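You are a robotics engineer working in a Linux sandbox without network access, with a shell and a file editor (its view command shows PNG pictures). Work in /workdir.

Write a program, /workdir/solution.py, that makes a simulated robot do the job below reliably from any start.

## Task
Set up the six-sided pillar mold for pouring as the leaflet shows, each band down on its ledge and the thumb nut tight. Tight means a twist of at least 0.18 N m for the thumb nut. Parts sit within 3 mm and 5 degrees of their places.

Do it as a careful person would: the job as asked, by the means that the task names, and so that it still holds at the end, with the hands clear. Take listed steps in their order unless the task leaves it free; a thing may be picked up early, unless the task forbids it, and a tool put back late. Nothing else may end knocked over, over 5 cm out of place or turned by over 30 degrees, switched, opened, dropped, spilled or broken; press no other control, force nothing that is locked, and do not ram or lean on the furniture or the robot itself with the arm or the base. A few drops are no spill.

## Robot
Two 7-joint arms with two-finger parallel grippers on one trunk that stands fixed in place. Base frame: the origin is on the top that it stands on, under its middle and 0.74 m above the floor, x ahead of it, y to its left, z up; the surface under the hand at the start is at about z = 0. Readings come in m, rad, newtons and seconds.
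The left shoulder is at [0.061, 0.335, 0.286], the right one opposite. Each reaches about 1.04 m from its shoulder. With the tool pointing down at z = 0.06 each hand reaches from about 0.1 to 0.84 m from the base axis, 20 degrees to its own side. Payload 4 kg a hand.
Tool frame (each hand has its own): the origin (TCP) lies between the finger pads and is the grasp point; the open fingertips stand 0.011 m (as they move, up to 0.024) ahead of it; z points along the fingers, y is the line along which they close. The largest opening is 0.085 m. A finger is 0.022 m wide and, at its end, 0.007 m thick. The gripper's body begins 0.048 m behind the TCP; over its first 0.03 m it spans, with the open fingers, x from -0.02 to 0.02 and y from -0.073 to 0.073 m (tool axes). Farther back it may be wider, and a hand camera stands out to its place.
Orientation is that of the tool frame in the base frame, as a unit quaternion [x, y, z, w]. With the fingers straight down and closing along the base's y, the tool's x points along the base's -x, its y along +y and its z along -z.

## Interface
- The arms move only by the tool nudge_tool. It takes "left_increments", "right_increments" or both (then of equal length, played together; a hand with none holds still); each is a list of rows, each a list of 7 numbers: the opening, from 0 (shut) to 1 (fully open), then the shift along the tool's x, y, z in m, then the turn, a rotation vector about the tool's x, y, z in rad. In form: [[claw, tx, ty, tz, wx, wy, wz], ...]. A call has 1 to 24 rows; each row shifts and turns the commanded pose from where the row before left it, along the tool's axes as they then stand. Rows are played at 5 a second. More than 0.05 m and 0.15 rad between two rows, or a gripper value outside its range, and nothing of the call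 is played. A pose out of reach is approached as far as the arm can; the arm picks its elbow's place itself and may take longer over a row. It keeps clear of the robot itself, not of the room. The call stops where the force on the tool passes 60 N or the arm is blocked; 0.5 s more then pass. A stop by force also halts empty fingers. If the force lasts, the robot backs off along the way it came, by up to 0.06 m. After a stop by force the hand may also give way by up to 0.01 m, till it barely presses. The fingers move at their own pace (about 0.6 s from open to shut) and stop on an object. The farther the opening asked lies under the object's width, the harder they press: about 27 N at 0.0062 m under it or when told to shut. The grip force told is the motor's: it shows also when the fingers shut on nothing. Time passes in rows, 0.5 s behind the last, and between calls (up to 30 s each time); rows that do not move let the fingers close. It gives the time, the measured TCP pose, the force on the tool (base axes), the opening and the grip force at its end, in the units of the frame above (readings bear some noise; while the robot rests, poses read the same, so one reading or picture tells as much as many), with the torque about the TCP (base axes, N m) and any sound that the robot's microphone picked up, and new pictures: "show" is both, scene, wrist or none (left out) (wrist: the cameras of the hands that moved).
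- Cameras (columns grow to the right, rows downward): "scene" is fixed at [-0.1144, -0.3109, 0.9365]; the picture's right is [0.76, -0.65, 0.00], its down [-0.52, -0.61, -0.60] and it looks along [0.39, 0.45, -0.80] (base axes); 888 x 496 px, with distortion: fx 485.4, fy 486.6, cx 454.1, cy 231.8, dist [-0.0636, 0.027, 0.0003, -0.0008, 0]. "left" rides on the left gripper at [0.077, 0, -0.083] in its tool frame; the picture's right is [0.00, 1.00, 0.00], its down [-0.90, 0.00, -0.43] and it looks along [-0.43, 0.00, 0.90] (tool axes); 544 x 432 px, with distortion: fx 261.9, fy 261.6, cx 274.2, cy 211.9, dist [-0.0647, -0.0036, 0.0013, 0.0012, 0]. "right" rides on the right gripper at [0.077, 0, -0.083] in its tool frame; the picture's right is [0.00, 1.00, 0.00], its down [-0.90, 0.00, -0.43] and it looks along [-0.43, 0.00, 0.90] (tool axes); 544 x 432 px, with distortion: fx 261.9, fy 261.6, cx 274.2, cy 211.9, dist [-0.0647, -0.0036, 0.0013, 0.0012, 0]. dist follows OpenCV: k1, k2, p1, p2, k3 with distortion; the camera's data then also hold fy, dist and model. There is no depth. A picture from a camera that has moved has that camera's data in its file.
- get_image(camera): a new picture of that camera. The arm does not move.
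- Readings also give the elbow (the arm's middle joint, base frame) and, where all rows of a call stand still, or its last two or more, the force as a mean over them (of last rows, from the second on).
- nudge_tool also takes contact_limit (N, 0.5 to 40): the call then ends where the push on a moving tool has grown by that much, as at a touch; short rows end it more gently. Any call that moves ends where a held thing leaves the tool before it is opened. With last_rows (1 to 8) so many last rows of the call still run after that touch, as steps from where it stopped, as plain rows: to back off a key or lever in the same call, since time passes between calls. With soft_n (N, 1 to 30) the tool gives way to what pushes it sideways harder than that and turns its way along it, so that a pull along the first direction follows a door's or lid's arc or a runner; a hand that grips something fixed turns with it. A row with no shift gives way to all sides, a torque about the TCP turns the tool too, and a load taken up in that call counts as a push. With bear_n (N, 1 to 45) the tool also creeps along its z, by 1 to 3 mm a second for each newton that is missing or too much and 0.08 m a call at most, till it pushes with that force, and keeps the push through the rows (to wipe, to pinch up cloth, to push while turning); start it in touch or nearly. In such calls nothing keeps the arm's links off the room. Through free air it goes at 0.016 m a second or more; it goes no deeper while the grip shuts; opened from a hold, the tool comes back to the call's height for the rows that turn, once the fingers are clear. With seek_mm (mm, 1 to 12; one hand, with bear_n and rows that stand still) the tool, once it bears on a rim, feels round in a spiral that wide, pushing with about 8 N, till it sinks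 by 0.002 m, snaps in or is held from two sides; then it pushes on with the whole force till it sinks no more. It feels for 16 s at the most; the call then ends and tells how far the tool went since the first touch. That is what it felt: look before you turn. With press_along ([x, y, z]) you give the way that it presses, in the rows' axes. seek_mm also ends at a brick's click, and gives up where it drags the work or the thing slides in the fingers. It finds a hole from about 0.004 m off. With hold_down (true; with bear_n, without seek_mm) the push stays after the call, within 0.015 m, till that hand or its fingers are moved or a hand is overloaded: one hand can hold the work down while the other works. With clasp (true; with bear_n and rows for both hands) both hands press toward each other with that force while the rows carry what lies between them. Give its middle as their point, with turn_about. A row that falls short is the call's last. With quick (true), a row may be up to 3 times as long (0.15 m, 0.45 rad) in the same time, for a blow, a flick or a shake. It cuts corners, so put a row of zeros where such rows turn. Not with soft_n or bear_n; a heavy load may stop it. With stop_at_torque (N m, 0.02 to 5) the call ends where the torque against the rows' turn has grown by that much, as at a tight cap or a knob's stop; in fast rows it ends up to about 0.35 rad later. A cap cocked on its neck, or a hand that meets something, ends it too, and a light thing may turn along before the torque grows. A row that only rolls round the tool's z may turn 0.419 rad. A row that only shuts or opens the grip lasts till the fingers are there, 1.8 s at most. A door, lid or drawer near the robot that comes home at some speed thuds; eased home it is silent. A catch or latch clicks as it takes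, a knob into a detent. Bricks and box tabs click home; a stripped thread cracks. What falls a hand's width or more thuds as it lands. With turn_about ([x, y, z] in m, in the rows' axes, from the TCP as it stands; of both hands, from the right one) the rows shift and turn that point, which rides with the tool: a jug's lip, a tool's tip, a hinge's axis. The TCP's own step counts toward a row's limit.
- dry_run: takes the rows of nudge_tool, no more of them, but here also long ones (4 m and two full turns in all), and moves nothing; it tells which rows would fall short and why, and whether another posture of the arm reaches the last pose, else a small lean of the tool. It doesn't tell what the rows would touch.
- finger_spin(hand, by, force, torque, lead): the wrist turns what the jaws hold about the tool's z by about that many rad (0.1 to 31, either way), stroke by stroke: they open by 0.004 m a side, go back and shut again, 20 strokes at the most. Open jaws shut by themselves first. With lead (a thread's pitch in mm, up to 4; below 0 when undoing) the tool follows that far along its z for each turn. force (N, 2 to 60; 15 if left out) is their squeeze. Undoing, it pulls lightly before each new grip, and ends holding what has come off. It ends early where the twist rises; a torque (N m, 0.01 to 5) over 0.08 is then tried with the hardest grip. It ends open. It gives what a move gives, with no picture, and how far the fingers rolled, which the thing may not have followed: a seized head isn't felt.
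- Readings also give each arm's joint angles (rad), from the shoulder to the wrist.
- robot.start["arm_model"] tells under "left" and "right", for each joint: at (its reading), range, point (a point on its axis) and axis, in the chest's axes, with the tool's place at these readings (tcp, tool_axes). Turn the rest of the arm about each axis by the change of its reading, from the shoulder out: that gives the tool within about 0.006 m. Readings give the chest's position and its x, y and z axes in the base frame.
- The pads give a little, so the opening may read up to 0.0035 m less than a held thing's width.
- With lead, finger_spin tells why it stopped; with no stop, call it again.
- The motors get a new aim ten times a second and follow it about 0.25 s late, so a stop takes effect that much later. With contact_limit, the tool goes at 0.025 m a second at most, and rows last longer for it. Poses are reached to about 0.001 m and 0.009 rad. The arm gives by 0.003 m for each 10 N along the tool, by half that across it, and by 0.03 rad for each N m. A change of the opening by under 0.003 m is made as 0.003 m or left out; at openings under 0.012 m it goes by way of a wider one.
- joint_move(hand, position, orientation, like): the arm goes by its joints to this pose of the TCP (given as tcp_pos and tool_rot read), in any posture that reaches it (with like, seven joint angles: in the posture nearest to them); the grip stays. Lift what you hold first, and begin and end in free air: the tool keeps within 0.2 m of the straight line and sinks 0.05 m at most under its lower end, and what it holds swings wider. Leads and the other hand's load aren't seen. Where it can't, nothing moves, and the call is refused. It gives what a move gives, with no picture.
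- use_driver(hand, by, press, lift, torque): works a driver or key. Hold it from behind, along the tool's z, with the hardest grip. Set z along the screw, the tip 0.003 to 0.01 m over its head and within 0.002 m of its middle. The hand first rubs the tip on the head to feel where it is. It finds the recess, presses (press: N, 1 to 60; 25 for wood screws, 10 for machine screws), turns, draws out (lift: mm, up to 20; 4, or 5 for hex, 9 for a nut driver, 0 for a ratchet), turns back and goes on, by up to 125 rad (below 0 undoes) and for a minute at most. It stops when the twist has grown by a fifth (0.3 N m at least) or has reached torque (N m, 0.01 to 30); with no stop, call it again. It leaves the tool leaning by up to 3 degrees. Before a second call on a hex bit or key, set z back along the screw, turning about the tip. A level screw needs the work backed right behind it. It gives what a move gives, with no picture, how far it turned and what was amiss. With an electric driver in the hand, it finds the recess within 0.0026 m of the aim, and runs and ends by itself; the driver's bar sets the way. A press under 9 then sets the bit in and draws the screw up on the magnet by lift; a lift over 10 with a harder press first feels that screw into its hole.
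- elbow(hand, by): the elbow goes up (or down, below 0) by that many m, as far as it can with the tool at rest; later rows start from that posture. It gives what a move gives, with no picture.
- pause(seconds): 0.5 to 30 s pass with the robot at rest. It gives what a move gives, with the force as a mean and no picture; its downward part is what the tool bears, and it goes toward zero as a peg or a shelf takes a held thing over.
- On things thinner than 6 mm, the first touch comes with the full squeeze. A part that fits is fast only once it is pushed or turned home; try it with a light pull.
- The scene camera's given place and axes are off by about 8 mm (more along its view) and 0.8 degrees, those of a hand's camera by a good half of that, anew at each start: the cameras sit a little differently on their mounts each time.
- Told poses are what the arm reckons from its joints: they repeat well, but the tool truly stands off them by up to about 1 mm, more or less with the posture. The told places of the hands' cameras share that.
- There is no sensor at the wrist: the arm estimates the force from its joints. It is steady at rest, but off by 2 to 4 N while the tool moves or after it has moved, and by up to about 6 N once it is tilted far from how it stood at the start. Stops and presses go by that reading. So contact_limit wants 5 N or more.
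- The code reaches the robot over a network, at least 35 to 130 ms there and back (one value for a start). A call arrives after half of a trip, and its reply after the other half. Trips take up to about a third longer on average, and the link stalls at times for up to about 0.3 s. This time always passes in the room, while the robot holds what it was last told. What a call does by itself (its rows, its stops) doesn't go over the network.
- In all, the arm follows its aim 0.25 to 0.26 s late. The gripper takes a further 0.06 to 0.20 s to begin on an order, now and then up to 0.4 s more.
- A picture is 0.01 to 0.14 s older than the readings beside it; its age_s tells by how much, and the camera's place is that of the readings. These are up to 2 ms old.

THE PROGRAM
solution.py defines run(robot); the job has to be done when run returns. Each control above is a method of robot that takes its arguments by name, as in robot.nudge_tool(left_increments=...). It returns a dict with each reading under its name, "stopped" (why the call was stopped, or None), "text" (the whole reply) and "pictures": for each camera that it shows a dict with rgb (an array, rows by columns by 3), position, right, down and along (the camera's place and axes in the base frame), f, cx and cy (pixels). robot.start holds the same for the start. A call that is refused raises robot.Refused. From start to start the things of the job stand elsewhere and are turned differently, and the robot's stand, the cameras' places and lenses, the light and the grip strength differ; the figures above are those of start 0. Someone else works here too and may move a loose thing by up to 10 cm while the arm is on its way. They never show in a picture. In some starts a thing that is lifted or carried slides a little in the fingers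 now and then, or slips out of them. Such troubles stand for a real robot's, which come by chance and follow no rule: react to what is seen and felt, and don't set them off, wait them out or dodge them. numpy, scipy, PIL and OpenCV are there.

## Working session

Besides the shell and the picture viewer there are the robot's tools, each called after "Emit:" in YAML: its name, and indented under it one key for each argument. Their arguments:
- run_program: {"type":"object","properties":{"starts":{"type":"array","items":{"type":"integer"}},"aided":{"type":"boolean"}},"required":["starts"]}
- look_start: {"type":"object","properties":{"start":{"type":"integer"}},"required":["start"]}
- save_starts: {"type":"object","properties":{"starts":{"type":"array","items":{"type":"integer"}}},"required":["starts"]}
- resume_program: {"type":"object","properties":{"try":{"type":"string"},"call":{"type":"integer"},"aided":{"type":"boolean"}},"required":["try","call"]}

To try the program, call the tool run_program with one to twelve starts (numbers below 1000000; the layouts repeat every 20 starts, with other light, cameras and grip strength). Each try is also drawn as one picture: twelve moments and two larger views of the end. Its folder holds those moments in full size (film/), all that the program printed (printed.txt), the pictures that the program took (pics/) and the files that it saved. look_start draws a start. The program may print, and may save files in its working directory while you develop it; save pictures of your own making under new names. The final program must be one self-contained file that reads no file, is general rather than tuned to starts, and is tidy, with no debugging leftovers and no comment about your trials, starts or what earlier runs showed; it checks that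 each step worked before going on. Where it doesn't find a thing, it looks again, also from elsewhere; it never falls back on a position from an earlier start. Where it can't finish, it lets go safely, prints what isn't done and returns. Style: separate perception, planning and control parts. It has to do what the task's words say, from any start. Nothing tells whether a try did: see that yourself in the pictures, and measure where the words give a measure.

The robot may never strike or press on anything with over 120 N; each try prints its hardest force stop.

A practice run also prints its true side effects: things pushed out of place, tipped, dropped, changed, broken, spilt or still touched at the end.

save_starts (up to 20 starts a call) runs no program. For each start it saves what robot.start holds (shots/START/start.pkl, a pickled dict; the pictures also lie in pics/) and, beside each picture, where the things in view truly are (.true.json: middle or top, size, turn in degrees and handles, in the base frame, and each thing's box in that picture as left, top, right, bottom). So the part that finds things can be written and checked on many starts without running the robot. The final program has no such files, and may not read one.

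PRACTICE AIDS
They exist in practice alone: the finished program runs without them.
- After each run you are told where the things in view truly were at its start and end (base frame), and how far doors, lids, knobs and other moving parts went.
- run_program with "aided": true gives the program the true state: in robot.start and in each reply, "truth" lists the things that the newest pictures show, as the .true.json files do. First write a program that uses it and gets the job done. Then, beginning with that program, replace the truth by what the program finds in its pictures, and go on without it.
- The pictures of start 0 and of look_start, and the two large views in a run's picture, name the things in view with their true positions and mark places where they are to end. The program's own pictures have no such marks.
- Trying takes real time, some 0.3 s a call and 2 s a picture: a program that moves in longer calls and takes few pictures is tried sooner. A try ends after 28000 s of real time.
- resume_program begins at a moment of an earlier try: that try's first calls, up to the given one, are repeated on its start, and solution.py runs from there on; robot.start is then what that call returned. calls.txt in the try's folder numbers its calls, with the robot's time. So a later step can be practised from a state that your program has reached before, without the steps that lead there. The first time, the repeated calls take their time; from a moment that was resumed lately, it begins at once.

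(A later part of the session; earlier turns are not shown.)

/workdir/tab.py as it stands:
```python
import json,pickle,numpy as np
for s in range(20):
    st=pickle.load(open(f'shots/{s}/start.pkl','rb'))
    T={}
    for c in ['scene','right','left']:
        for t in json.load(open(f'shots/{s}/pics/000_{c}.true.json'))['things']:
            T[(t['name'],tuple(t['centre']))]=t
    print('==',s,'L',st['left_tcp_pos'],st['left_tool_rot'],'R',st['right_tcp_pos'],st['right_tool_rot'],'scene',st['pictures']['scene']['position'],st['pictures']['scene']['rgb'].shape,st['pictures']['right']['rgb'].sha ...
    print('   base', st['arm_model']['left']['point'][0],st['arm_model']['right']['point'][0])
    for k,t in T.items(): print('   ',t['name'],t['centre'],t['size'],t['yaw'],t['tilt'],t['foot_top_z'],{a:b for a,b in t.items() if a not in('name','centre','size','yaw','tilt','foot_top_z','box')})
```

```bash
cd /workdir && ls -la . src dev runs view | head -120 && cat src/00_head.py src/10_geom.py
```

```text
.:
total 44
drwxr-xr-x  9 agent agent 4096 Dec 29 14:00 .
drwxr-xr-x 22 root  root  4096 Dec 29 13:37 ..
drwxr-xr-x  2 agent agent 4096 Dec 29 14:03 dev
drwxr-xr-x  2 agent agent 4096 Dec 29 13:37 pics
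drwxr-xr-x  7 agent agent 4096 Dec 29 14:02 runs
drwxr-xr-x 22 agent agent 4096 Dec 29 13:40 shots
-rw-r--r--  1 agent agent 3597 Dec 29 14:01 solution.py
drwxr-xr-x  2 agent agent 4096 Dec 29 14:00 src
drwxr-xr-x  3 agent agent 4096 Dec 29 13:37 start0
-rw-r--r--  1 agent agent  852 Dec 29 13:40 tab.py
drwxr-xr-x  2 agent agent 4096 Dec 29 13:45 view

dev:
total 36
drwxr-xr-x 2 agent agent 4096 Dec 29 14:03 .
drwxr-xr-x 9 agent agent 4096 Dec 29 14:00 ..
-rw-r--r-- 1 agent agent 1314 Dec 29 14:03 cal1.py
-rw-r--r-- 1 agent agent 1355 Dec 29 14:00 dims1.py
-rw-r--r-- 1 agent agent 2066 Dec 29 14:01 dims2.py
-rw-r--r-- 1 agent agent 2455 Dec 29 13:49 lib0.py
-rw-r--r-- 1 agent agent 1428 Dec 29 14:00 shapes0.py
-rw-r--r-- 1 agent agent 5588 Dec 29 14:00 vis0.py

runs:
total 28
drwxr-xr-x 7 agent agent 4096 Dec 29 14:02 .
drwxr-xr-x 9 agent agent 4096 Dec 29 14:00 ..
drwxr-xr-x 4 agent agent 4096 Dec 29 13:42 002_start0
drwxr-xr-x 4 agent agent 4096 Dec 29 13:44 003_start5
drwxr-xr-x 4 agent agent 4096 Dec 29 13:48 004_start13
drwxr-xr-x 4 agent agent 4096 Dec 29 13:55 005_start13
drwxr-xr-x 4 agent agent 4096 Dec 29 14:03 006_start17

src:
total 20
drwxr-xr-x 2 agent agent 4096 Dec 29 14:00 .
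drwxr-xr-x 9 agent agent 4096 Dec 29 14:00 ..
-rw-r--r-- 1 agent agent  457 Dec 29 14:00 00_head.py
-rw-r--r-- 1 agent agent 4485 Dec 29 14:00 10_geom.py

view:
total 27096
drwxr-xr-x 2 agent agent    4096 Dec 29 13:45 .
drwxr-xr-x 9 agent agent    4096 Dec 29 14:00 ..
-rw-r--r-- 1 agent agent  683794 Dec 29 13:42 l0.png
-rw-r--r-- 1 agent agent 2711988 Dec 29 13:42 l1.png
-rw-r--r-- 1 agent agent 2553470 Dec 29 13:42 l2.png
-rw-r--r-- 1 agent agent 1184704 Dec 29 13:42 l3.png
-rw-r--r-- 1 agent agent 3306662 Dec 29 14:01 p0.png
-rw-r--r-- 1 agent agent 2594427 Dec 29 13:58 p1.png
-rw-r--r-- 1 agent agent 2086263 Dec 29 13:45 p2.png
-rw-r--r-- 1 agent agent 2351069 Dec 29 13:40 sc0.png
-rw-r--r-- 1 agent agent 2677096 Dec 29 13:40 sc1.png
-rw-r--r-- 1 agent agent 2617768 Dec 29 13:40 sc2.png
-rw-r--r-- 1 agent agent 2441884 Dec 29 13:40 sc3.png
-rw-r--r-- 1 agent agent 2499370 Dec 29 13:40 sc4.png
"""Assembles the six-sided pillar mold as its leaflet shows.

Order: wick pin into the foot, seal over the pin, both halves, wide band, narrow band,
centering cap, thumb nut. The file has four parts: geometry, perception, planning, control.
All lengths are in metres, all poses 4x4 matrices in the base frame unless named otherwise.
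"""
import itertools

import cv2
import numpy as np
from scipy import ndimage
from scipy.spatial.transform import Rotation

# ======================================================================================
# Geometry
# ======================================================================================

UP = np.array([0.0, 0.0, 1.0])
SIXTH = np.pi / 3
MM = 0.001
DEG = np.pi / 180


def unit(v):
    v = np.asarray(v, float)
    return v / np.maximum(np.linalg.norm(v, axis=-1, keepdims=True), 1e-12)


def wrap(angle, period=2 * np.pi):
    return (angle + period / 2) % period - period / 2


def pose(position=(0, 0, 0), rotvec=(0, 0, 0)):
    T = np.eye(4)
    T[:3, :3] = cv2.Rodrigues(np.asarray(rotvec, float))[0]
    T[:3, 3] = position
    return T


def shift(x=0.0, y=0.0, z=0.0):
    return pose((x, y, z))


def turn(yaw):
    return pose(rotvec=(0, 0, yaw))


def inverse(T):
    inv = np.eye(4)
    inv[:3, :3] = T[:3, :3].T
    inv[:3, 3] = -T[:3, :3].T @ T[:3, 3]
    return inv


def apply(T, points):
    return np.asarray(points) @ T[:3, :3].T + T[:3, 3]


def rotvec_of(R):
    return Rotation.from_matrix(R[:3, :3]).as_rotvec()


def yaw_of(T):
    return np.arctan2(T[1, 0] - T[0, 1], T[0, 0] + T[1, 1])


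def lean_of(T):
    return np.arccos(np.clip(T[2, 2], -1, 1))


def gap(A, B):
    """Distance and angle between two poses."""
    return np.linalg.norm(A[:3, 3] - B[:3, 3]), np.linalg.norm(rotvec_of(A[:3, :3].T @ B[:3, :3]))


def blend(A, B, t):
    T = A @ pose(rotvec=t * rotvec_of(A[:3, :3].T @ B[:3, :3]))
    T[:3, 3] = (1 - t) * A[:3, 3] + t * B[:3, 3]
    return T


class Solid:
    """A faceted shape: triangles that hide things, and edges that show in pictures.

    An edge is a row of (start, end, normal of one face, normal of the other). Sharp edges
    show whenever one of their faces does; smooth ones only as outline.
    """

    def __init__(self, triangles=(), edges=(), smooth=()):
        self.triangles = np.reshape(triangles, (-1, 3, 3))
        self.edges = np.reshape(edges, (-1, 4, 3))
        self.smooth = np.asarray(smooth, bool)

    def __add__(self, other):
        return Solid(np.concatenate([self.triangles, other.triangles]),
                     np.concatenate([self.edges, other.edges]),
                     np.concatenate([self.smooth, other.smooth]))

    def moved(self, T):
        edges = np.concatenate([apply(T, self.edges[:, :2]), self.edges[:, 2:] @ T[:3, :3].T], 1)
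        return Solid(apply(T, self.triangles), edges, self.smooth)

    def plain(self):
        """The same shape as a mere occluder."""
        return Solid(self.triangles)


def loft(profile_mm, sides=6, count=None):
    """Sweeps a closed (apothem, height) profile round z, clockwise seen with the axis at left."""
    profile = np.array(profile_mm, float) * MM
    count = count or sides
    angles = 2 * np.pi / sides * np.arange(count + 1)
    stretch = 1 / np.cos(np.pi / sides) if sides <= 8 else 1.0
    ring = [np.stack([r * stretch * np.cos(angles), r * stretch * np.sin(angles), np.full(count + 1, z)], 1)
            for r, z in profile]

    def normal(i, k):
        dr, dz = profile[(i + 1) % len(profile)] - profile[i % len(profile)]
        a = 2 * np.pi / sides * (k + 0.5)
        return unit([-dz * np.cos(a), -dz * np.sin(a), dr])

    triangles, edges, smooth = [], [], []
    for i, (r, z) in enumerate(profile):
        j = (i + 1) % len(profile)
        if r == 0 and profile[j, 0] == 0:
            continue
        for k in range(count):
            if r > 0:
                triangles.append([ring[i][k], ring[j][k], ring[i][k + 1]])
                edges.append([ring[i][k], ring[i][k + 1], normal(i - 1, k), normal(i, k)])
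                smooth.append(False)
            if profile[j, 0] > 0:
                triangles.append([ring[j][k], ring[j][k + 1], ring[i][k + 1]])
        for k in range(count + (count < sides)):
            faces = [normal(i, k - 1), normal(i, k)]
            if count < sides and k in (0, count):
                faces[k > 0] = np.array([0.0, -1.0, 0.0])
            elif z == profile[j, 1]:
                continue
            edges.append([ring[i][k], ring[j][k], *faces])
            smooth.append(sides > 8)
    return Solid(triangles, edges, smooth)


def box(low, high):
    low, high = np.array(low, float), np.array(high, float)
    cube = loft([(0, 500), (500, 500), (500, -500), (0, -500)], 4).moved(turn(np.pi / 4))
    cube.triangles = cube.triangles * (high - low) + (high + low) / 2
    cube.edges[:, :2] = cube.edges[:, :2] * (high - low) + (high + low) / 2
    return cube
```

```bash
cd /workdir && cat dev/lib0.py dev/vis0.py dev/shapes0.py
```

```text
import numpy as np, pickle
from scipy.spatial.transform import Rotation as Rot
def Rz(a): return Rot.from_euler('z',a).as_matrix()
DOWN=np.array([[-1.,0,0],[0,1,0],[0,0,-1]])
CAM_P=np.array([0.077,0,-0.083])
a=np.arctan2(0.4305,0.9026)
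CAM_R=np.array([[0,1,0],[-np.cos(a),0,-np.sin(a)],[-np.sin(a),0,np.cos(a)]]).T
class Bot:
    def __init__(s,robot):
        s.r=robot; s.last=robot.start; s.grip={'left':1.,'right':1.}; s.shots=[]
        s.cmd={h:s.pose(h) for h in s.grip}
    def pose(s,h): return np.array(s.last[h+'_tcp_pos']),Rot.from_quat(s.last[h+'_tool_rot']).as_matrix()
    def go(s,h,p=None,R=None,grip=None,step=0.04,astep=0.14,hold=0,**kw):
        p0,R0=s.cmd[h]
        p=p0 if p is None else np.array(p,float); R=R0 if R is None else R
        if grip is not None: s.grip[h]=grip
        rv=Rot.from_matrix(R0.T@R).as_rotvec()
        n=max(1,int(np.ceil(np.linalg.norm(p-p0)/step)),int(np.ceil(np.linalg.norm(rv)/astep)))
        rows=[]
        for i in range(n):
            Ri=R0@Rot.from_rotvec(rv*i/n).as_matrix()
            rows.append([s.grip[h],*(Ri.T@(p-p0)/n),*(rv/n)])
        rows+=[[s.grip[h],0,0,0,0,0,0]]*hold
        rows=[[float(x) for x in r] for r in rows]
        while rows:
            s.last=s.r.nudge_tool(**{h+'_increments':rows[:24]},**kw); rows=rows[24:]
            if s.last['stopped']: print('STOP',s.last['stopped']); break
        p1,R1=s.pose(h)
        s.cmd[h]=(p,R) if (not s.last['stopped'] and np.linalg.norm(p1-p)<0.008) else (p1,R1)
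        print(h,'t',s.last['time_s'],'err',np.round((p1-p)*1000,1),np.round(np.degrees(Rot.from_matrix(R1@R.T).as_rotvec()),2),'F',s.last[h+'_force'],'op',s.last[h+'_opening'],s.last[h+'_finger_force'])
        return s.last
    def shot(s,h,tag=''):
        r=s.r.get_image(camera=h)
        d=dict(r['pictures'][h]); d['tag']=tag; d['hand']=h; d['truth']=r.get('truth')
        d['tcps']={k:s.pose(k) for k in s.grip}; d['open']={k:s.last[k+'_opening'] for k in s.grip}
        s.shots.append(d); return r
    def save(s): pickle.dump(s.shots,open('shots.pkl','wb'))
def truth(r,name):
    t=r['truth']
    if isinstance(t,dict): t=t['things']
    return [x for x in t if x['name']==name]
def cam_to_tool(c,along,down_hint):
    along=np.array(along,float); along/=np.linalg.norm(along)
    d=np.array(down_hint,float); d-=along*(d@along); d/=np.linalg.norm(d)
    Rc=np.array([np.cross(d,along),d,along]).T
    R=Rc@CAM_R.T
    return np.array(c)-R@CAM_P,R
import sys; sys.path.insert(0,'/workdir/dev')
exec(open('/workdir/src/00_head.py').read()); exec(open('/workdir/src/10_geom.py').read())
import pickle
np.set_printoptions(precision=3,suppress=True,linewidth=200)
MOUNT=np.eye(4); a=np.arctan2(0.43,0.9028)
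MOUNT[:3,:3]=np.array([[0,1,0],[-np.cos(a),0,-np.sin(a)],[-np.sin(a),0,np.cos(a)]]).T; MOUNT[:3,3]=[0.077,0,-0.083]
class View:
    def __init__(s,p):
        s.raw=p
        s.img=p['rgb'].astype(np.float32)
        s.told=np.eye(4); s.told[:3,:3]=Rotation.from_matrix(np.array([p['right'],p['down'],p['along']]).T).as_matrix(); s.told[:3,3]=p['position']
        s.K=np.array([p['f'],p['fy'],p['cx'],p['cy'],*p['dist'][:4]])
    def project(s,X,K=None):
        fx,fy,cx,cy,k1,k2,p1,p2=s.K if K is None else K
        z=np.maximum(X[...,2],1e-3); x=X[...,0]/z; y=X[...,1]/z; r2=np.minimum(x*x+y*y,3.0); k=1+k1*r2+k2*r2*r2
        return np.stack([fx*(x*k+2*p1*x*y+p2*(r2+2*x*x))+cx,fy*(y*k+p1*(r2+2*y*y)+2*p2*x*y)+cy],-1)
def hidden(X,tris):
    if len(tris)==0 or len(X)==0: return np.zeros(len(X),bool)
    a,b,c=tris[:,0],tris[:,1],tris[:,2]
    n=np.cross(b-a,c-a); d=(n*a).sum(1); f=d<0
    a,b,c,n,d=a[f],b[f],c[f],n[f],d[f]
    ins=(X@np.cross(a,b).T<=0)&(X@np.cross(b,c).T<=0)&(X@np.cross(c,a).T<=0)
    with np.errstate(all='ignore'): t=d/(X@n.T)
    return (ins&(t>0)&(t<1-0.0004/np.linalg.norm(X,axis=1)[:,None])).any(1)
def samples(solid,T,view,occ=None,spacing=4):
    S=solid.moved(T); e=S.edges
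    f1=(e[:,2]*e[:,0]).sum(1)<0; f2=(e[:,3]*e[:,0]).sum(1)<0
    ok=np.where(S.smooth,f1^f2,f1|f2)&(e[:,0,2]>0.02)&(e[:,1,2]>0.02)
    L=np.linalg.norm(view.project(e[:,0])-view.project(e[:,1]),axis=1)
    n=np.where(ok&(L>0.7),np.clip(np.round(L/spacing),1,40),0).astype(int)
    idx=np.repeat(np.arange(len(e)),n); t=np.concatenate([(np.arange(k)+0.5)/k for k in n if k]+[[]])
    X=e[idx,0]+t[:,None]*(e[idx,1]-e[idx,0])
    tris=S.triangles if occ is None else np.concatenate([S.triangles,occ])
    u=view.project(X); h,w=view.img.shape[:2]
    k=~hidden(X,tris)&(u[:,0]>4)&(u[:,0]<w-5)&(u[:,1]>4)&(u[:,1]<h-5)
    return idx[k],t[k]
def pts(solid,idx,t):
    e=solid.edges; return e[idx,0]+t[:,None]*(e[idx,1]-e[idx,0])
def match(view,X,D,radius,K=None):
    u=view.project(X,K); tg=unit(view.project(X+D*1e-4,K)-u); n=np.stack([-tg[:,1],tg[:,0]],1)
    s=np.arange(-radius-1,radius+1.01,0.5)
    P=0
    for o in (-1.5,-0.5,0.5,1.5):
        m=(u[:,None]+s[None,:,None]*n[:,None]+o*tg[:,None]).astype(np.float32)
        P=P+cv2.remap(view.img,m[...,0],m[...,1],cv2.INTER_CUBIC,borderMode=cv2.BORDER_REPLICATE)/4
    g=np.linalg.norm(P[:,2:]-P[:,:-2],axis=2); s=s[1:-1]
    pk=(g[:,1:-1]>=g[:,2:])&(g[:,1:-1]>g[:,:-2])
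    sc=pk*np.sqrt(g[:,1:-1])*np.exp(-0.5*(s[1:-1]/(0.6*radius))**2)
    j=sc.argmax(1)+1; r=np.arange(len(X))
    a,b,c=g[r,j-1],g[r,j],g[r,j+1]
    off=s[j]+0.5*0.5*(a-c)/np.minimum(a-2*b+c,-1e-6)
    w=np.where(sc.max(1)>0,b*b/(b*b+10.**2),0)
    return u+np.clip(off,-radius,radius)[:,None]*n,n,w
def draw(view,solid,T,scale=3,gam=0.7,im=None,col=(0,255,0),occ=None):
    if im is None: im=cv2.resize((255*(view.img[:,:,::-1]/255.)**gam).astype(np.uint8),None,fx=scale,fy=scale,interpolation=cv2.INTER_CUBIC)
    idx,t=samples(solid,T,view,occ,3); u=view.project(apply(T,pts(solid,idx,t)))
    for p in u: cv2.circle(im,tuple(int(v) for v in ((p+0.5)*scale-0.5)*16),10,col,-1,cv2.LINE_AA,4)
    return im,u
def crop(im,u,scale,size=600):
    c=((u.min(0)+u.max(0))/2*scale).astype(int); h=max(int((u.max(0)-u.min(0)).max()*scale/2+20),80)
    o=cv2.getRectSubPix(im,(2*h,2*h),(float(c[0]),float(c[1]))); return cv2.resize(o,(size,size),interpolation=cv2.INTER_AREA if 2*h>size else cv2.INTER_CUBIC)
def sheet(ims,n,path):
    ims=list(ims)
    while len(ims)%n: ims.append(ims[0]*0)
    cv2.imwrite(path,np.vstack([np.hstack(ims[i:i+n]) for i in range(0,len(ims),n)]))
def fit(P,sig,obs,radii=(6,4,3,2,2,1.5,1.5),verbose=True):
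    """P: dict name->array, obs: list of (view, fn(P)->(solid,T), names)"""
    P0={k:np.array(v,float) for k,v in P.items()}; P={k:v.copy() for k,v in P0.items()}
    keys=list(P); ofs=dict(zip(keys,np.cumsum([0]+[len(P[k]) for k in keys]))); N=sum(len(v) for v in P.values())
    S=np.concatenate([np.broadcast_to(sig[k],len(P[k])) for k in keys])
    for rad in radii:
        H=np.diag(1/S**2); g=-np.concatenate([P[k]-P0[k] for k in keys])/S**2; rs=[]
        for view,fn,names in obs:
            solid,T=fn(P); idx,t=samples(solid,T,view)
            if len(idx)<5: rs.append(0); continue
            X=apply(T,pts(solid,idx,t)); D=unit(solid.edges[idx,1]-solid.edges[idx,0])@T[:3,:3].T
            K=view.K+P['K'] if 'K' in P else view.K
            q,n,w=match(view,X,D,rad,K); r=((q-view.project(X,K))*n).sum(1)
            J=np.zeros((len(X),N))
            for k in names:
                for i in range(len(P[k])):
                    e=min(S[ofs[k]+i],1)*1e-2
                    if S[ofs[k]+i]<2e-7: continue
                    Q=dict(P); Q[k]=P[k].copy(); Q[k][i]+=e; s2,T2=fn(Q)
                    J[:,ofs[k]+i]=((view.project(apply(T2,pts(s2,idx,t)),view.K+Q['K'] if 'K' in Q else K)-view.project(X,K))*n).sum(1)/e
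            w=w/(1+(r/(0.3*rad))**2)**2/0.5**2
            H+=J.T@(J*w[:,None]); g+=J.T@(w*r); rs.append(np.sqrt((w*r*r).sum()/w.sum()))
        d=np.linalg.solve(H,g)
        for k in keys: P[k]+=d[ofs[k]:ofs[k]+len(P[k])]
    sd=np.sqrt(np.diag(np.linalg.inv(H)))
    if verbose: print('rms',np.array(rs))
    return P,{k:sd[ofs[k]:ofs[k]+len(P[k])] for k in keys}
def tw(v): return pose(np.array(v[:3])*MM,np.array(v[3:])*DEG)
from functools import lru_cache
def foot(d):
    fl,ai,zc,ac,ao,zb,A,H=d
    return loft([(0,fl),(ai,fl),(ai,zc),(ac,H),(ao,H),(ao,zb),(A,zb),(A,0),(0,0)])
def seal(d):
    a,zf,A,H,rh=d
    return loft([(0,H),(a,H),(a,zf),(A,zf),(A,0),(0,0)])+Solid((),*(lambda s:(s.edges,s.smooth))(loft([(rh,H-1),(rh,H+0.01),(rh+.01,H+0.01),(rh+.01,H-1)],24)))
def half(d):
    ai,a0,zc,a1,z1,z1b,a2,z2,z2b,a3,z3,a4,H=d
    return loft([(ai,H),(a0,H),(a1,zc),(a1,z1),(a2,z1b),(a2,z2),(a3,z2b),(a3,z3),(a4,z3),(a4,0),(ai,0)],6,3)
def band(d):
    ai,ao,H,zc,ac=d
    return loft([(ai,H),(ao,H),(ao,0),(ac,0),(ai,zc)])
def pin(d):
    A,zp,r,H,zc,r0=d
    return loft([(0,zp),(A,zp),(A,0),(0,0)])+loft([(0,H),(r0,H),(r,zc),(r,zp),(0,zp)],24)
def cap(d):
    ai,ao,H,zt,a1,zc,a2,rh,ro,zh,rf=d
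    return loft([(ai,H),(ao,H),(ao,0),(a2,0),(a1,zc),(a1,zt),(ai,zt)])+loft([(rh,H),(ro,H),(ro,zh),(rf,zh),(rh,zt)],24)
def nut(d):
    R,H,z1,r,c=d
    return loft([(0,H),(R-c,H),(R,H-c),(R,z1),(r,z1),(r,0),(0,0)],24)
D0=dict(foot=[12,24.5,27,27,32,12,62,30],seal=[20.5,3,23.7,24,3],half=[20.8,21.8,107,23.8,74,72,25.5,22,21,28.5,14,23.8,110],
 narrow=[24.3,27.5,16,2,26],wide=[26.3,29.5,16,2,28],pin=[23.7,3,2.5,128,126,1.5],cap=[18,28,15,11,24,3,26,2.8,7.5,1,5],nut=[14,20,8,8,1])
FN=dict(foot=foot,seal=seal,half=half,narrow=band,wide=band,pin=pin,cap=cap,nut=nut)
@lru_cache(2000)
def _mk(n,d): return FN[n](d)
def mk(n,d): return _mk(n,tuple(d))
```

View /workdir/start0/pics/000_scene.png

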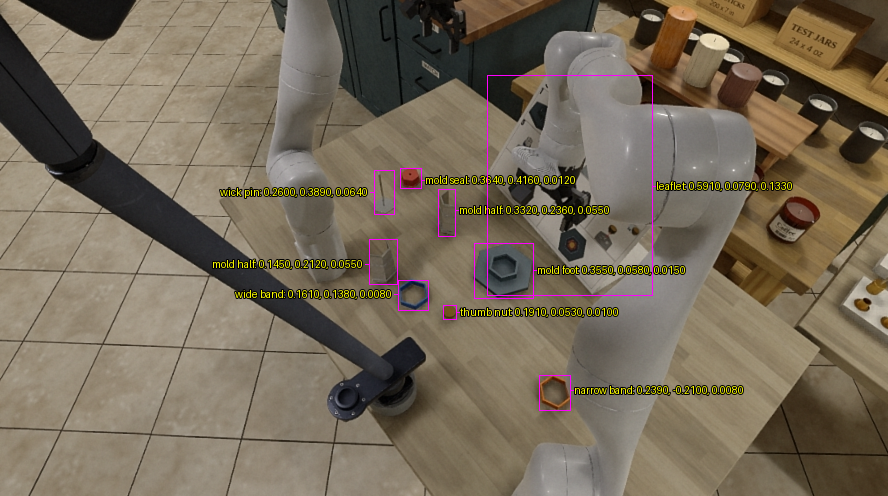

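```bash
cd /workdir && python tab.py | head -60 && cat solution.py | head -5 && python -c "
import pickle,cv2,numpy as np
S=pickle.load(open('runs/005_start13/shots.pkl','rb'))
print([ (i,s['tag'],s['hand']) for i,s in enumerate(S)])
"
```

```text
== 0 L [0.4991, 0.4526, 0.3357] [-0.001, 1.0, -0.001, 0.002] R [0.3759, -0.0009, 0.2609] [0.0, 1.0, 0.0, 0.0] scene [-0.1144 -0.3109  0.9365] (496, 888, 3) (432, 544, 3) 261.9 [-0.0001, 0.0001, 0.2857]
   base [0.06, 0.33, -0.1283] [0.06, -0.33, -0.1283]
    mold foot [0.355, 0.058, 0.015] [0.143, 0.124, 0.03] -83.0 0 [0.0, 0.03] {}
    wick pin [0.26, 0.389, 0.064] [0.055, 0.047, 0.128] -117.0 0 [0.0, 0.128] {}
    mold seal [0.364, 0.416, 0.012] [0.055, 0.047, 0.024] -113.0 0 [0.0, 0.024] {}
    mold half [0.145, 0.212, 0.055] [0.066, 0.028, 0.11] -168.0 0 [0.0, 0.11] {}
    mold half [0.332, 0.236, 0.055] [0.066, 0.028, 0.11] 65.0 0 [0.0, 0.11] {}
    wide band [0.161, 0.138, 0.008] [0.068, 0.059, 0.016] 0.0 0 [0.0, 0.016] {}
    narrow band [0.239, -0.21, 0.008] [0.064, 0.055, 0.016] -7.0 0 [0.0, 0.016] {}
    centering cap [0.37, -0.274, 0.008] [0.065, 0.056, 0.015] -147.0 0 [0.0, 0.015] {}
    thumb nut [0.191, 0.053, 0.01] [0.028, 0.028, 0.02] -136.0 0 [0.0, 0.02] {}
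    leaflet [0.591, 0.079, 0.133] [0.42, 0.193, 0.265] -99.0 0 [0.0, 0.265] {}
== 1 L [0.4857, 0.2445, 0.3243] [0.001, 1.0, 0.0, 0.001] R [0.3666, -0.0836, 0.3255] [0.001, 1.0, 0.0, 0.0] scene [-0.3259  0.4523  0.7791] (496, 888, 3) (432, 544, 3) 261.9 [0.0002, -0.0001, 0.2859]
   base [0.06, 0.33, -0.1283] [0.06, -0.33, -0.1283]
    mold foot [0.243, 0.049, 0.015] [0.143, 0.124, 0.03] -91.0 0 [0.0, 0.03] {}
    wick pin [0.383, -0.029, 0.064] [0.055, 0.047, 0.128] -15.0 0 [0.0, 0.128] {}
    mold seal [0.053, 0.129, 0.012] [0.055, 0.047, 0.024] -61.0 0 [0.0, 0.024] {}
    mold half [0.248, 0.209, 0.055] [0.066, 0.028, 0.11] 72.0 0 [0.0, 0.11] {}
    mold half [0.37, 0.198, 0.055] [0.066, 0.028, 0.11] -52.0 0 [0.0, 0.11] {}
    wide band [0.119, -0.216, 0.008] [0.068, 0.059, 0.016] 29.0 0 [0.0, 0.016] {}
    narrow band [0.108, -0.052, 0.008] [0.064, 0.055, 0.016] -166.0 0 [0.0, 0.016] {}
    centering cap [0.4, -0.131, 0.008] [0.065, 0.056, 0.015] -27.0 0 [0.0, 0.015] {}
    thumb nut [0.331, -0.267, 0.01] [0.028, 0.028, 0.02] 137.0 0 [0.0, 0.02] {}
    leaflet [0.564, 0.052, 0.133] [0.42, 0.193, 0.265] -87.0 0 [0.0, 0.265] {}
== 2 L [0.4333, 0.6151, 0.2672] [0.0, 1.0, 0.0, 0.0] R [0.3761, -0.0011, 0.3037] [0.001, 1.0, 0.0, 0.0] scene [-0.2016 -0.216   0.9308] (496, 888, 3) (432, 544, 3) 261.9 [0.0001, -0.0001, 0.2858]
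   base [0.06, 0.33, -0.1283] [0.06, -0.33, -0.1283]
    mold foot [0.393, 0.024, 0.015] [0.143, 0.124, 0.03] -71.0 0 [0.0, 0.03] {}
    wick pin [0.404, 0.206, 0.064] [0.055, 0.047, 0.128] 93.0 0 [0.0, 0.128] {}
    mold seal [0.313, 0.289, 0.012] [0.055, 0.047, 0.024] -161.0 0 [0.0, 0.024] {}
    mold half [0.262, 0.11, 0.055] [0.066, 0.028, 0.11] 84.0 0 [0.0, 0.11] {}
    mold half [0.334, 0.446, 0.055] [0.066, 0.028, 0.11] 71.0 0 [0.0, 0.11] {}
    wide band [0.246, -0.013, 0.008] [0.068, 0.059, 0.016] 2.0 0 [0.0, 0.016] {}
    narrow band [0.111, -0.028, 0.008] [0.064, 0.055, 0.016] -36.0 0 [0.0, 0.016] {}
    centering cap [0.474, -0.166, 0.008] [0.065, 0.056, 0.015] 177.0 0 [0.0, 0.015] {}
    thumb nut [0.151, 0.102, 0.01] [0.028, 0.028, 0.02] 83.0 0 [0.0, 0.02] {}
    leaflet [0.613, 0.158, 0.133] [0.42, 0.193, 0.265] -93.0 0 [0.0, 0.265] {}
== 3 L [0.4514, 0.0899, 0.3189] [0.001, 1.0, 0.0, 0.001] R [0.5487, -0.3795, 0.2488] [0.0, 1.0, 0.0, 0.001] scene [-0.1117  0.322   0.7777] (496, 888, 3) (432, 544, 3) 261.9 [0.0002, 0.0001, 0.2859]
   base [0.06, 0.33, -0.1283] [0.06, -0.33, -0.1283]
    mold foot [0.394, -0.104, 0.015] [0.143, 0.124, 0.03] 76.0 0 [0.0, 0.03] {}
    wick pin [0.185, -0.013, 0.064] [0.055, 0.047, 0.128] 44.0 0 [0.0, 0.128] {}
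    mold seal [0.403, 0.112, 0.012] [0.055, 0.047, 0.024] -1.0 0 [0.0, 0.024] {}
    mold half [0.395, 0.035, 0.055] [0.066, 0.028, 0.11] 127.0 0 [0.0, 0.11] {}
    mold half [0.217, 0.1, 0.055] [0.066, 0.028, 0.11] -159.0 0 [0.0, 0.11] {}
    wide band [0.27, -0.354, 0.008] [0.068, 0.059, 0.016] -8.0 0 [0.0, 0.016] {}
    narrow band [0.299, -0.247, 0.008] [0.064, 0.055, 0.016] 98.0 0 [0.0, 0.016] {}
    centering cap [0.179, -0.208, 0.008] [0.065, 0.056, 0.015] 161.0 0 [0.0, 0.015] {}
    thumb nut [0.267, -0.172, 0.01] [0.028, 0.028, 0.02] -167.0 0 [0.0, 0.02] {}
    leaflet [0.605, -0.046, 0.133] [0.42, 0.193, 0.265] -88.0 0 [0.0, 0.265] {}
    fall candle [0.927, -0.41, 0.084] [0.076, 0.076, 0.088] -86.0 0 [0.04, 0.128] {}
    fall candle [0.935, -0.268, 0.084] [0.076, 0.076, 0.088] -83.0 0 [0.04, 0.128] {}
== 4 L [0.4423, 0.1252, 0.2597] [0.0, 1.0, -0.001, 0.001] R [0.452, -0.3013, 0.3016] [0.001, 1.0, 0.0, 0.0] scene [ 1.0471 -0.4165  0.7085] (496, 888, 3) (432, 544, 3) 261.9 [-0.0002, -0.0001, 0.2857]
   base [0.06, 0.33, -0.1283] [0.06, -0.33, -0.1283]
    mold foot [0.373, 0.02, 0.015] [0.143, 0.124, 0.03] 83.0 0 [0.0, 0.03] {}
    wick pin [0.155, 0.057, 0.064] [0.055, 0.047, 0.128] 76.0 0 [0.0, 0.128] {}
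    mold seal [0.39, -0.172, 0.012] [0.055, 0.047, 0.024] -148.0 0 [0.0, 0.024] {}
    mold half [0.163, -0.162, 0.055] [0.066, 0.028, 0.11] -125.0 0 [0.0, 0.11] {}
    mold half [0.252, -0.077, 0.055] [0.066, 0.028, 0.11] 69.0 0 [0.0, 0.11] {}
    wide band [0.637, -0.081, 0.008] [0.068, 0.059, 0.016] 115.0 0 [0.0, 0.016] {}
    narrow band [0.679, -0.205, 0.008] [0.064, 0.055, 0.016] -32.0 0 [0.0, 0.016] {}
    centering cap [0.629, 0.085, 0.008] [0.065, 0.056, 0.015] -73.0 0 [0.0, 0.015] {}
import numpy as np, pickle
from scipy.spatial.transform import Rotation as Rot
def Rz(a): return Rot.from_euler('z',a).as_matrix()
DOWN=np.array([[-1.,0,0],[0,1,0],[0,0,-1]])
CAM_P=np.array([0.077,0,-0.083])
[(0, 'mold seal pre', 'right'), (1, 'mold seal grip', 'right'), (2, 'mold seal held', 'right'), (3, 'mold seal side', 'left'), (4, 'mold seal side', 'left'), (5, 'mold seal under', 'left'), (6, 'mold seal under', 'left'), (7, 'narrow band pre', 'right'), (8, 'narrow band grip', 'right'), (9, 'narrow band held', 'right'), (10, 'narrow band side', 'left'), (11, 'narrow band side', 'left'), (12, 'narrow band under', 'left'), (13, 'narrow band under', 'left'), (14, 'centering cap pre', 'right'), (15, 'centering cap grip', 'right'), (16, 'centering cap held', 'right'), (17, 'centering cap side', 'left'), (18, 'centering cap side', 'left'), (19, 'centering cap under', 'left'), (20, 'centering cap under', 'left'), (21, 'thumb nut pre', 'right'), (22, 'thumb nut grip', 'right'), (23, 'thumb nut held', 'right'), (24, 'thumb nut side', 'left'), (25, 'thumb nut side', 'left'), (26, 'thumb nut under', 'left'), (27, 'thumb nut under', 'left'), (28, 'mold half pre', 'right'), (29, 'mold half grip', 'right'), (30, 'mold half held', 'right'), (31, 'mold half side', 'left'), (32, 'mold half side',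 'left'), (33, 'mold half side', 'left'), (34, 'mold half side', 'left'), (35, 'mold half side', 'left'), (36, 'mold half under', 'left'), (37, 'mold half under', 'left'), (38, 'wick pin pre', 'right'), (39, 'wick pin grip', 'right'), (40, 'wick pin held', 'right'), (41, 'wick pin side', 'left'), (42, 'wick pin side', 'left'), (43, 'wick pin side', 'left'), (44, 'wick pin side', 'left'), (45, 'wick pin side', 'left'), (46, 'wick pin under', 'left'), (47, 'wick pin under', 'left'), (48, 'wide band pre', 'right'), (49, 'wide band grip', 'right'), (50, 'wide band held', 'right'), (51, 'wide band side', 'left'), (52, 'wide band side', 'left'), (53, 'wide band under', 'left'), (54, 'wide band under', 'left')]Traceback (most recent call last):
  File "/workdir/tab.py", line 8, in <module>
    print('==',s,'L',st['left_tcp_pos'],st['left_tool_rot'],'R',st['right_tcp_pos'],st['right_tool_rot'],'scene',st['pictures']['scene']['position'],st['pictures']['scene']['rgb'].shape,st['pictures']['right']['rgb'].shape,st['pictures']['right']['f'],st['chest position'])
    ~~~~~^^^^^^^^^^^^^^^^^^^^^^^^^^^^^^^^^^^^^^^^^^^^^^^^^^^^^^^^^^^^^^^^^^^^^^^^^^^^^^^^^^^^^^^^^^^^^^^^^^^^^^^^^^^^^^^^^^^^^^^^^^^^^^^^^^^^^^^^^^^^^^^^^^^^^^^^^^^^^^^^^^^^^^^^^^^^^^^^^^^^^^^^^^^^^^^^^^^^^^^^^^^^^^^^^^^^^^^^^^^^^^^^^^^^^^^^^^^^^^^^^^^^^^^^^^^^^^^^^^^^^^^^
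BrokenPipeError: [Errno 32] Broken pipe
```

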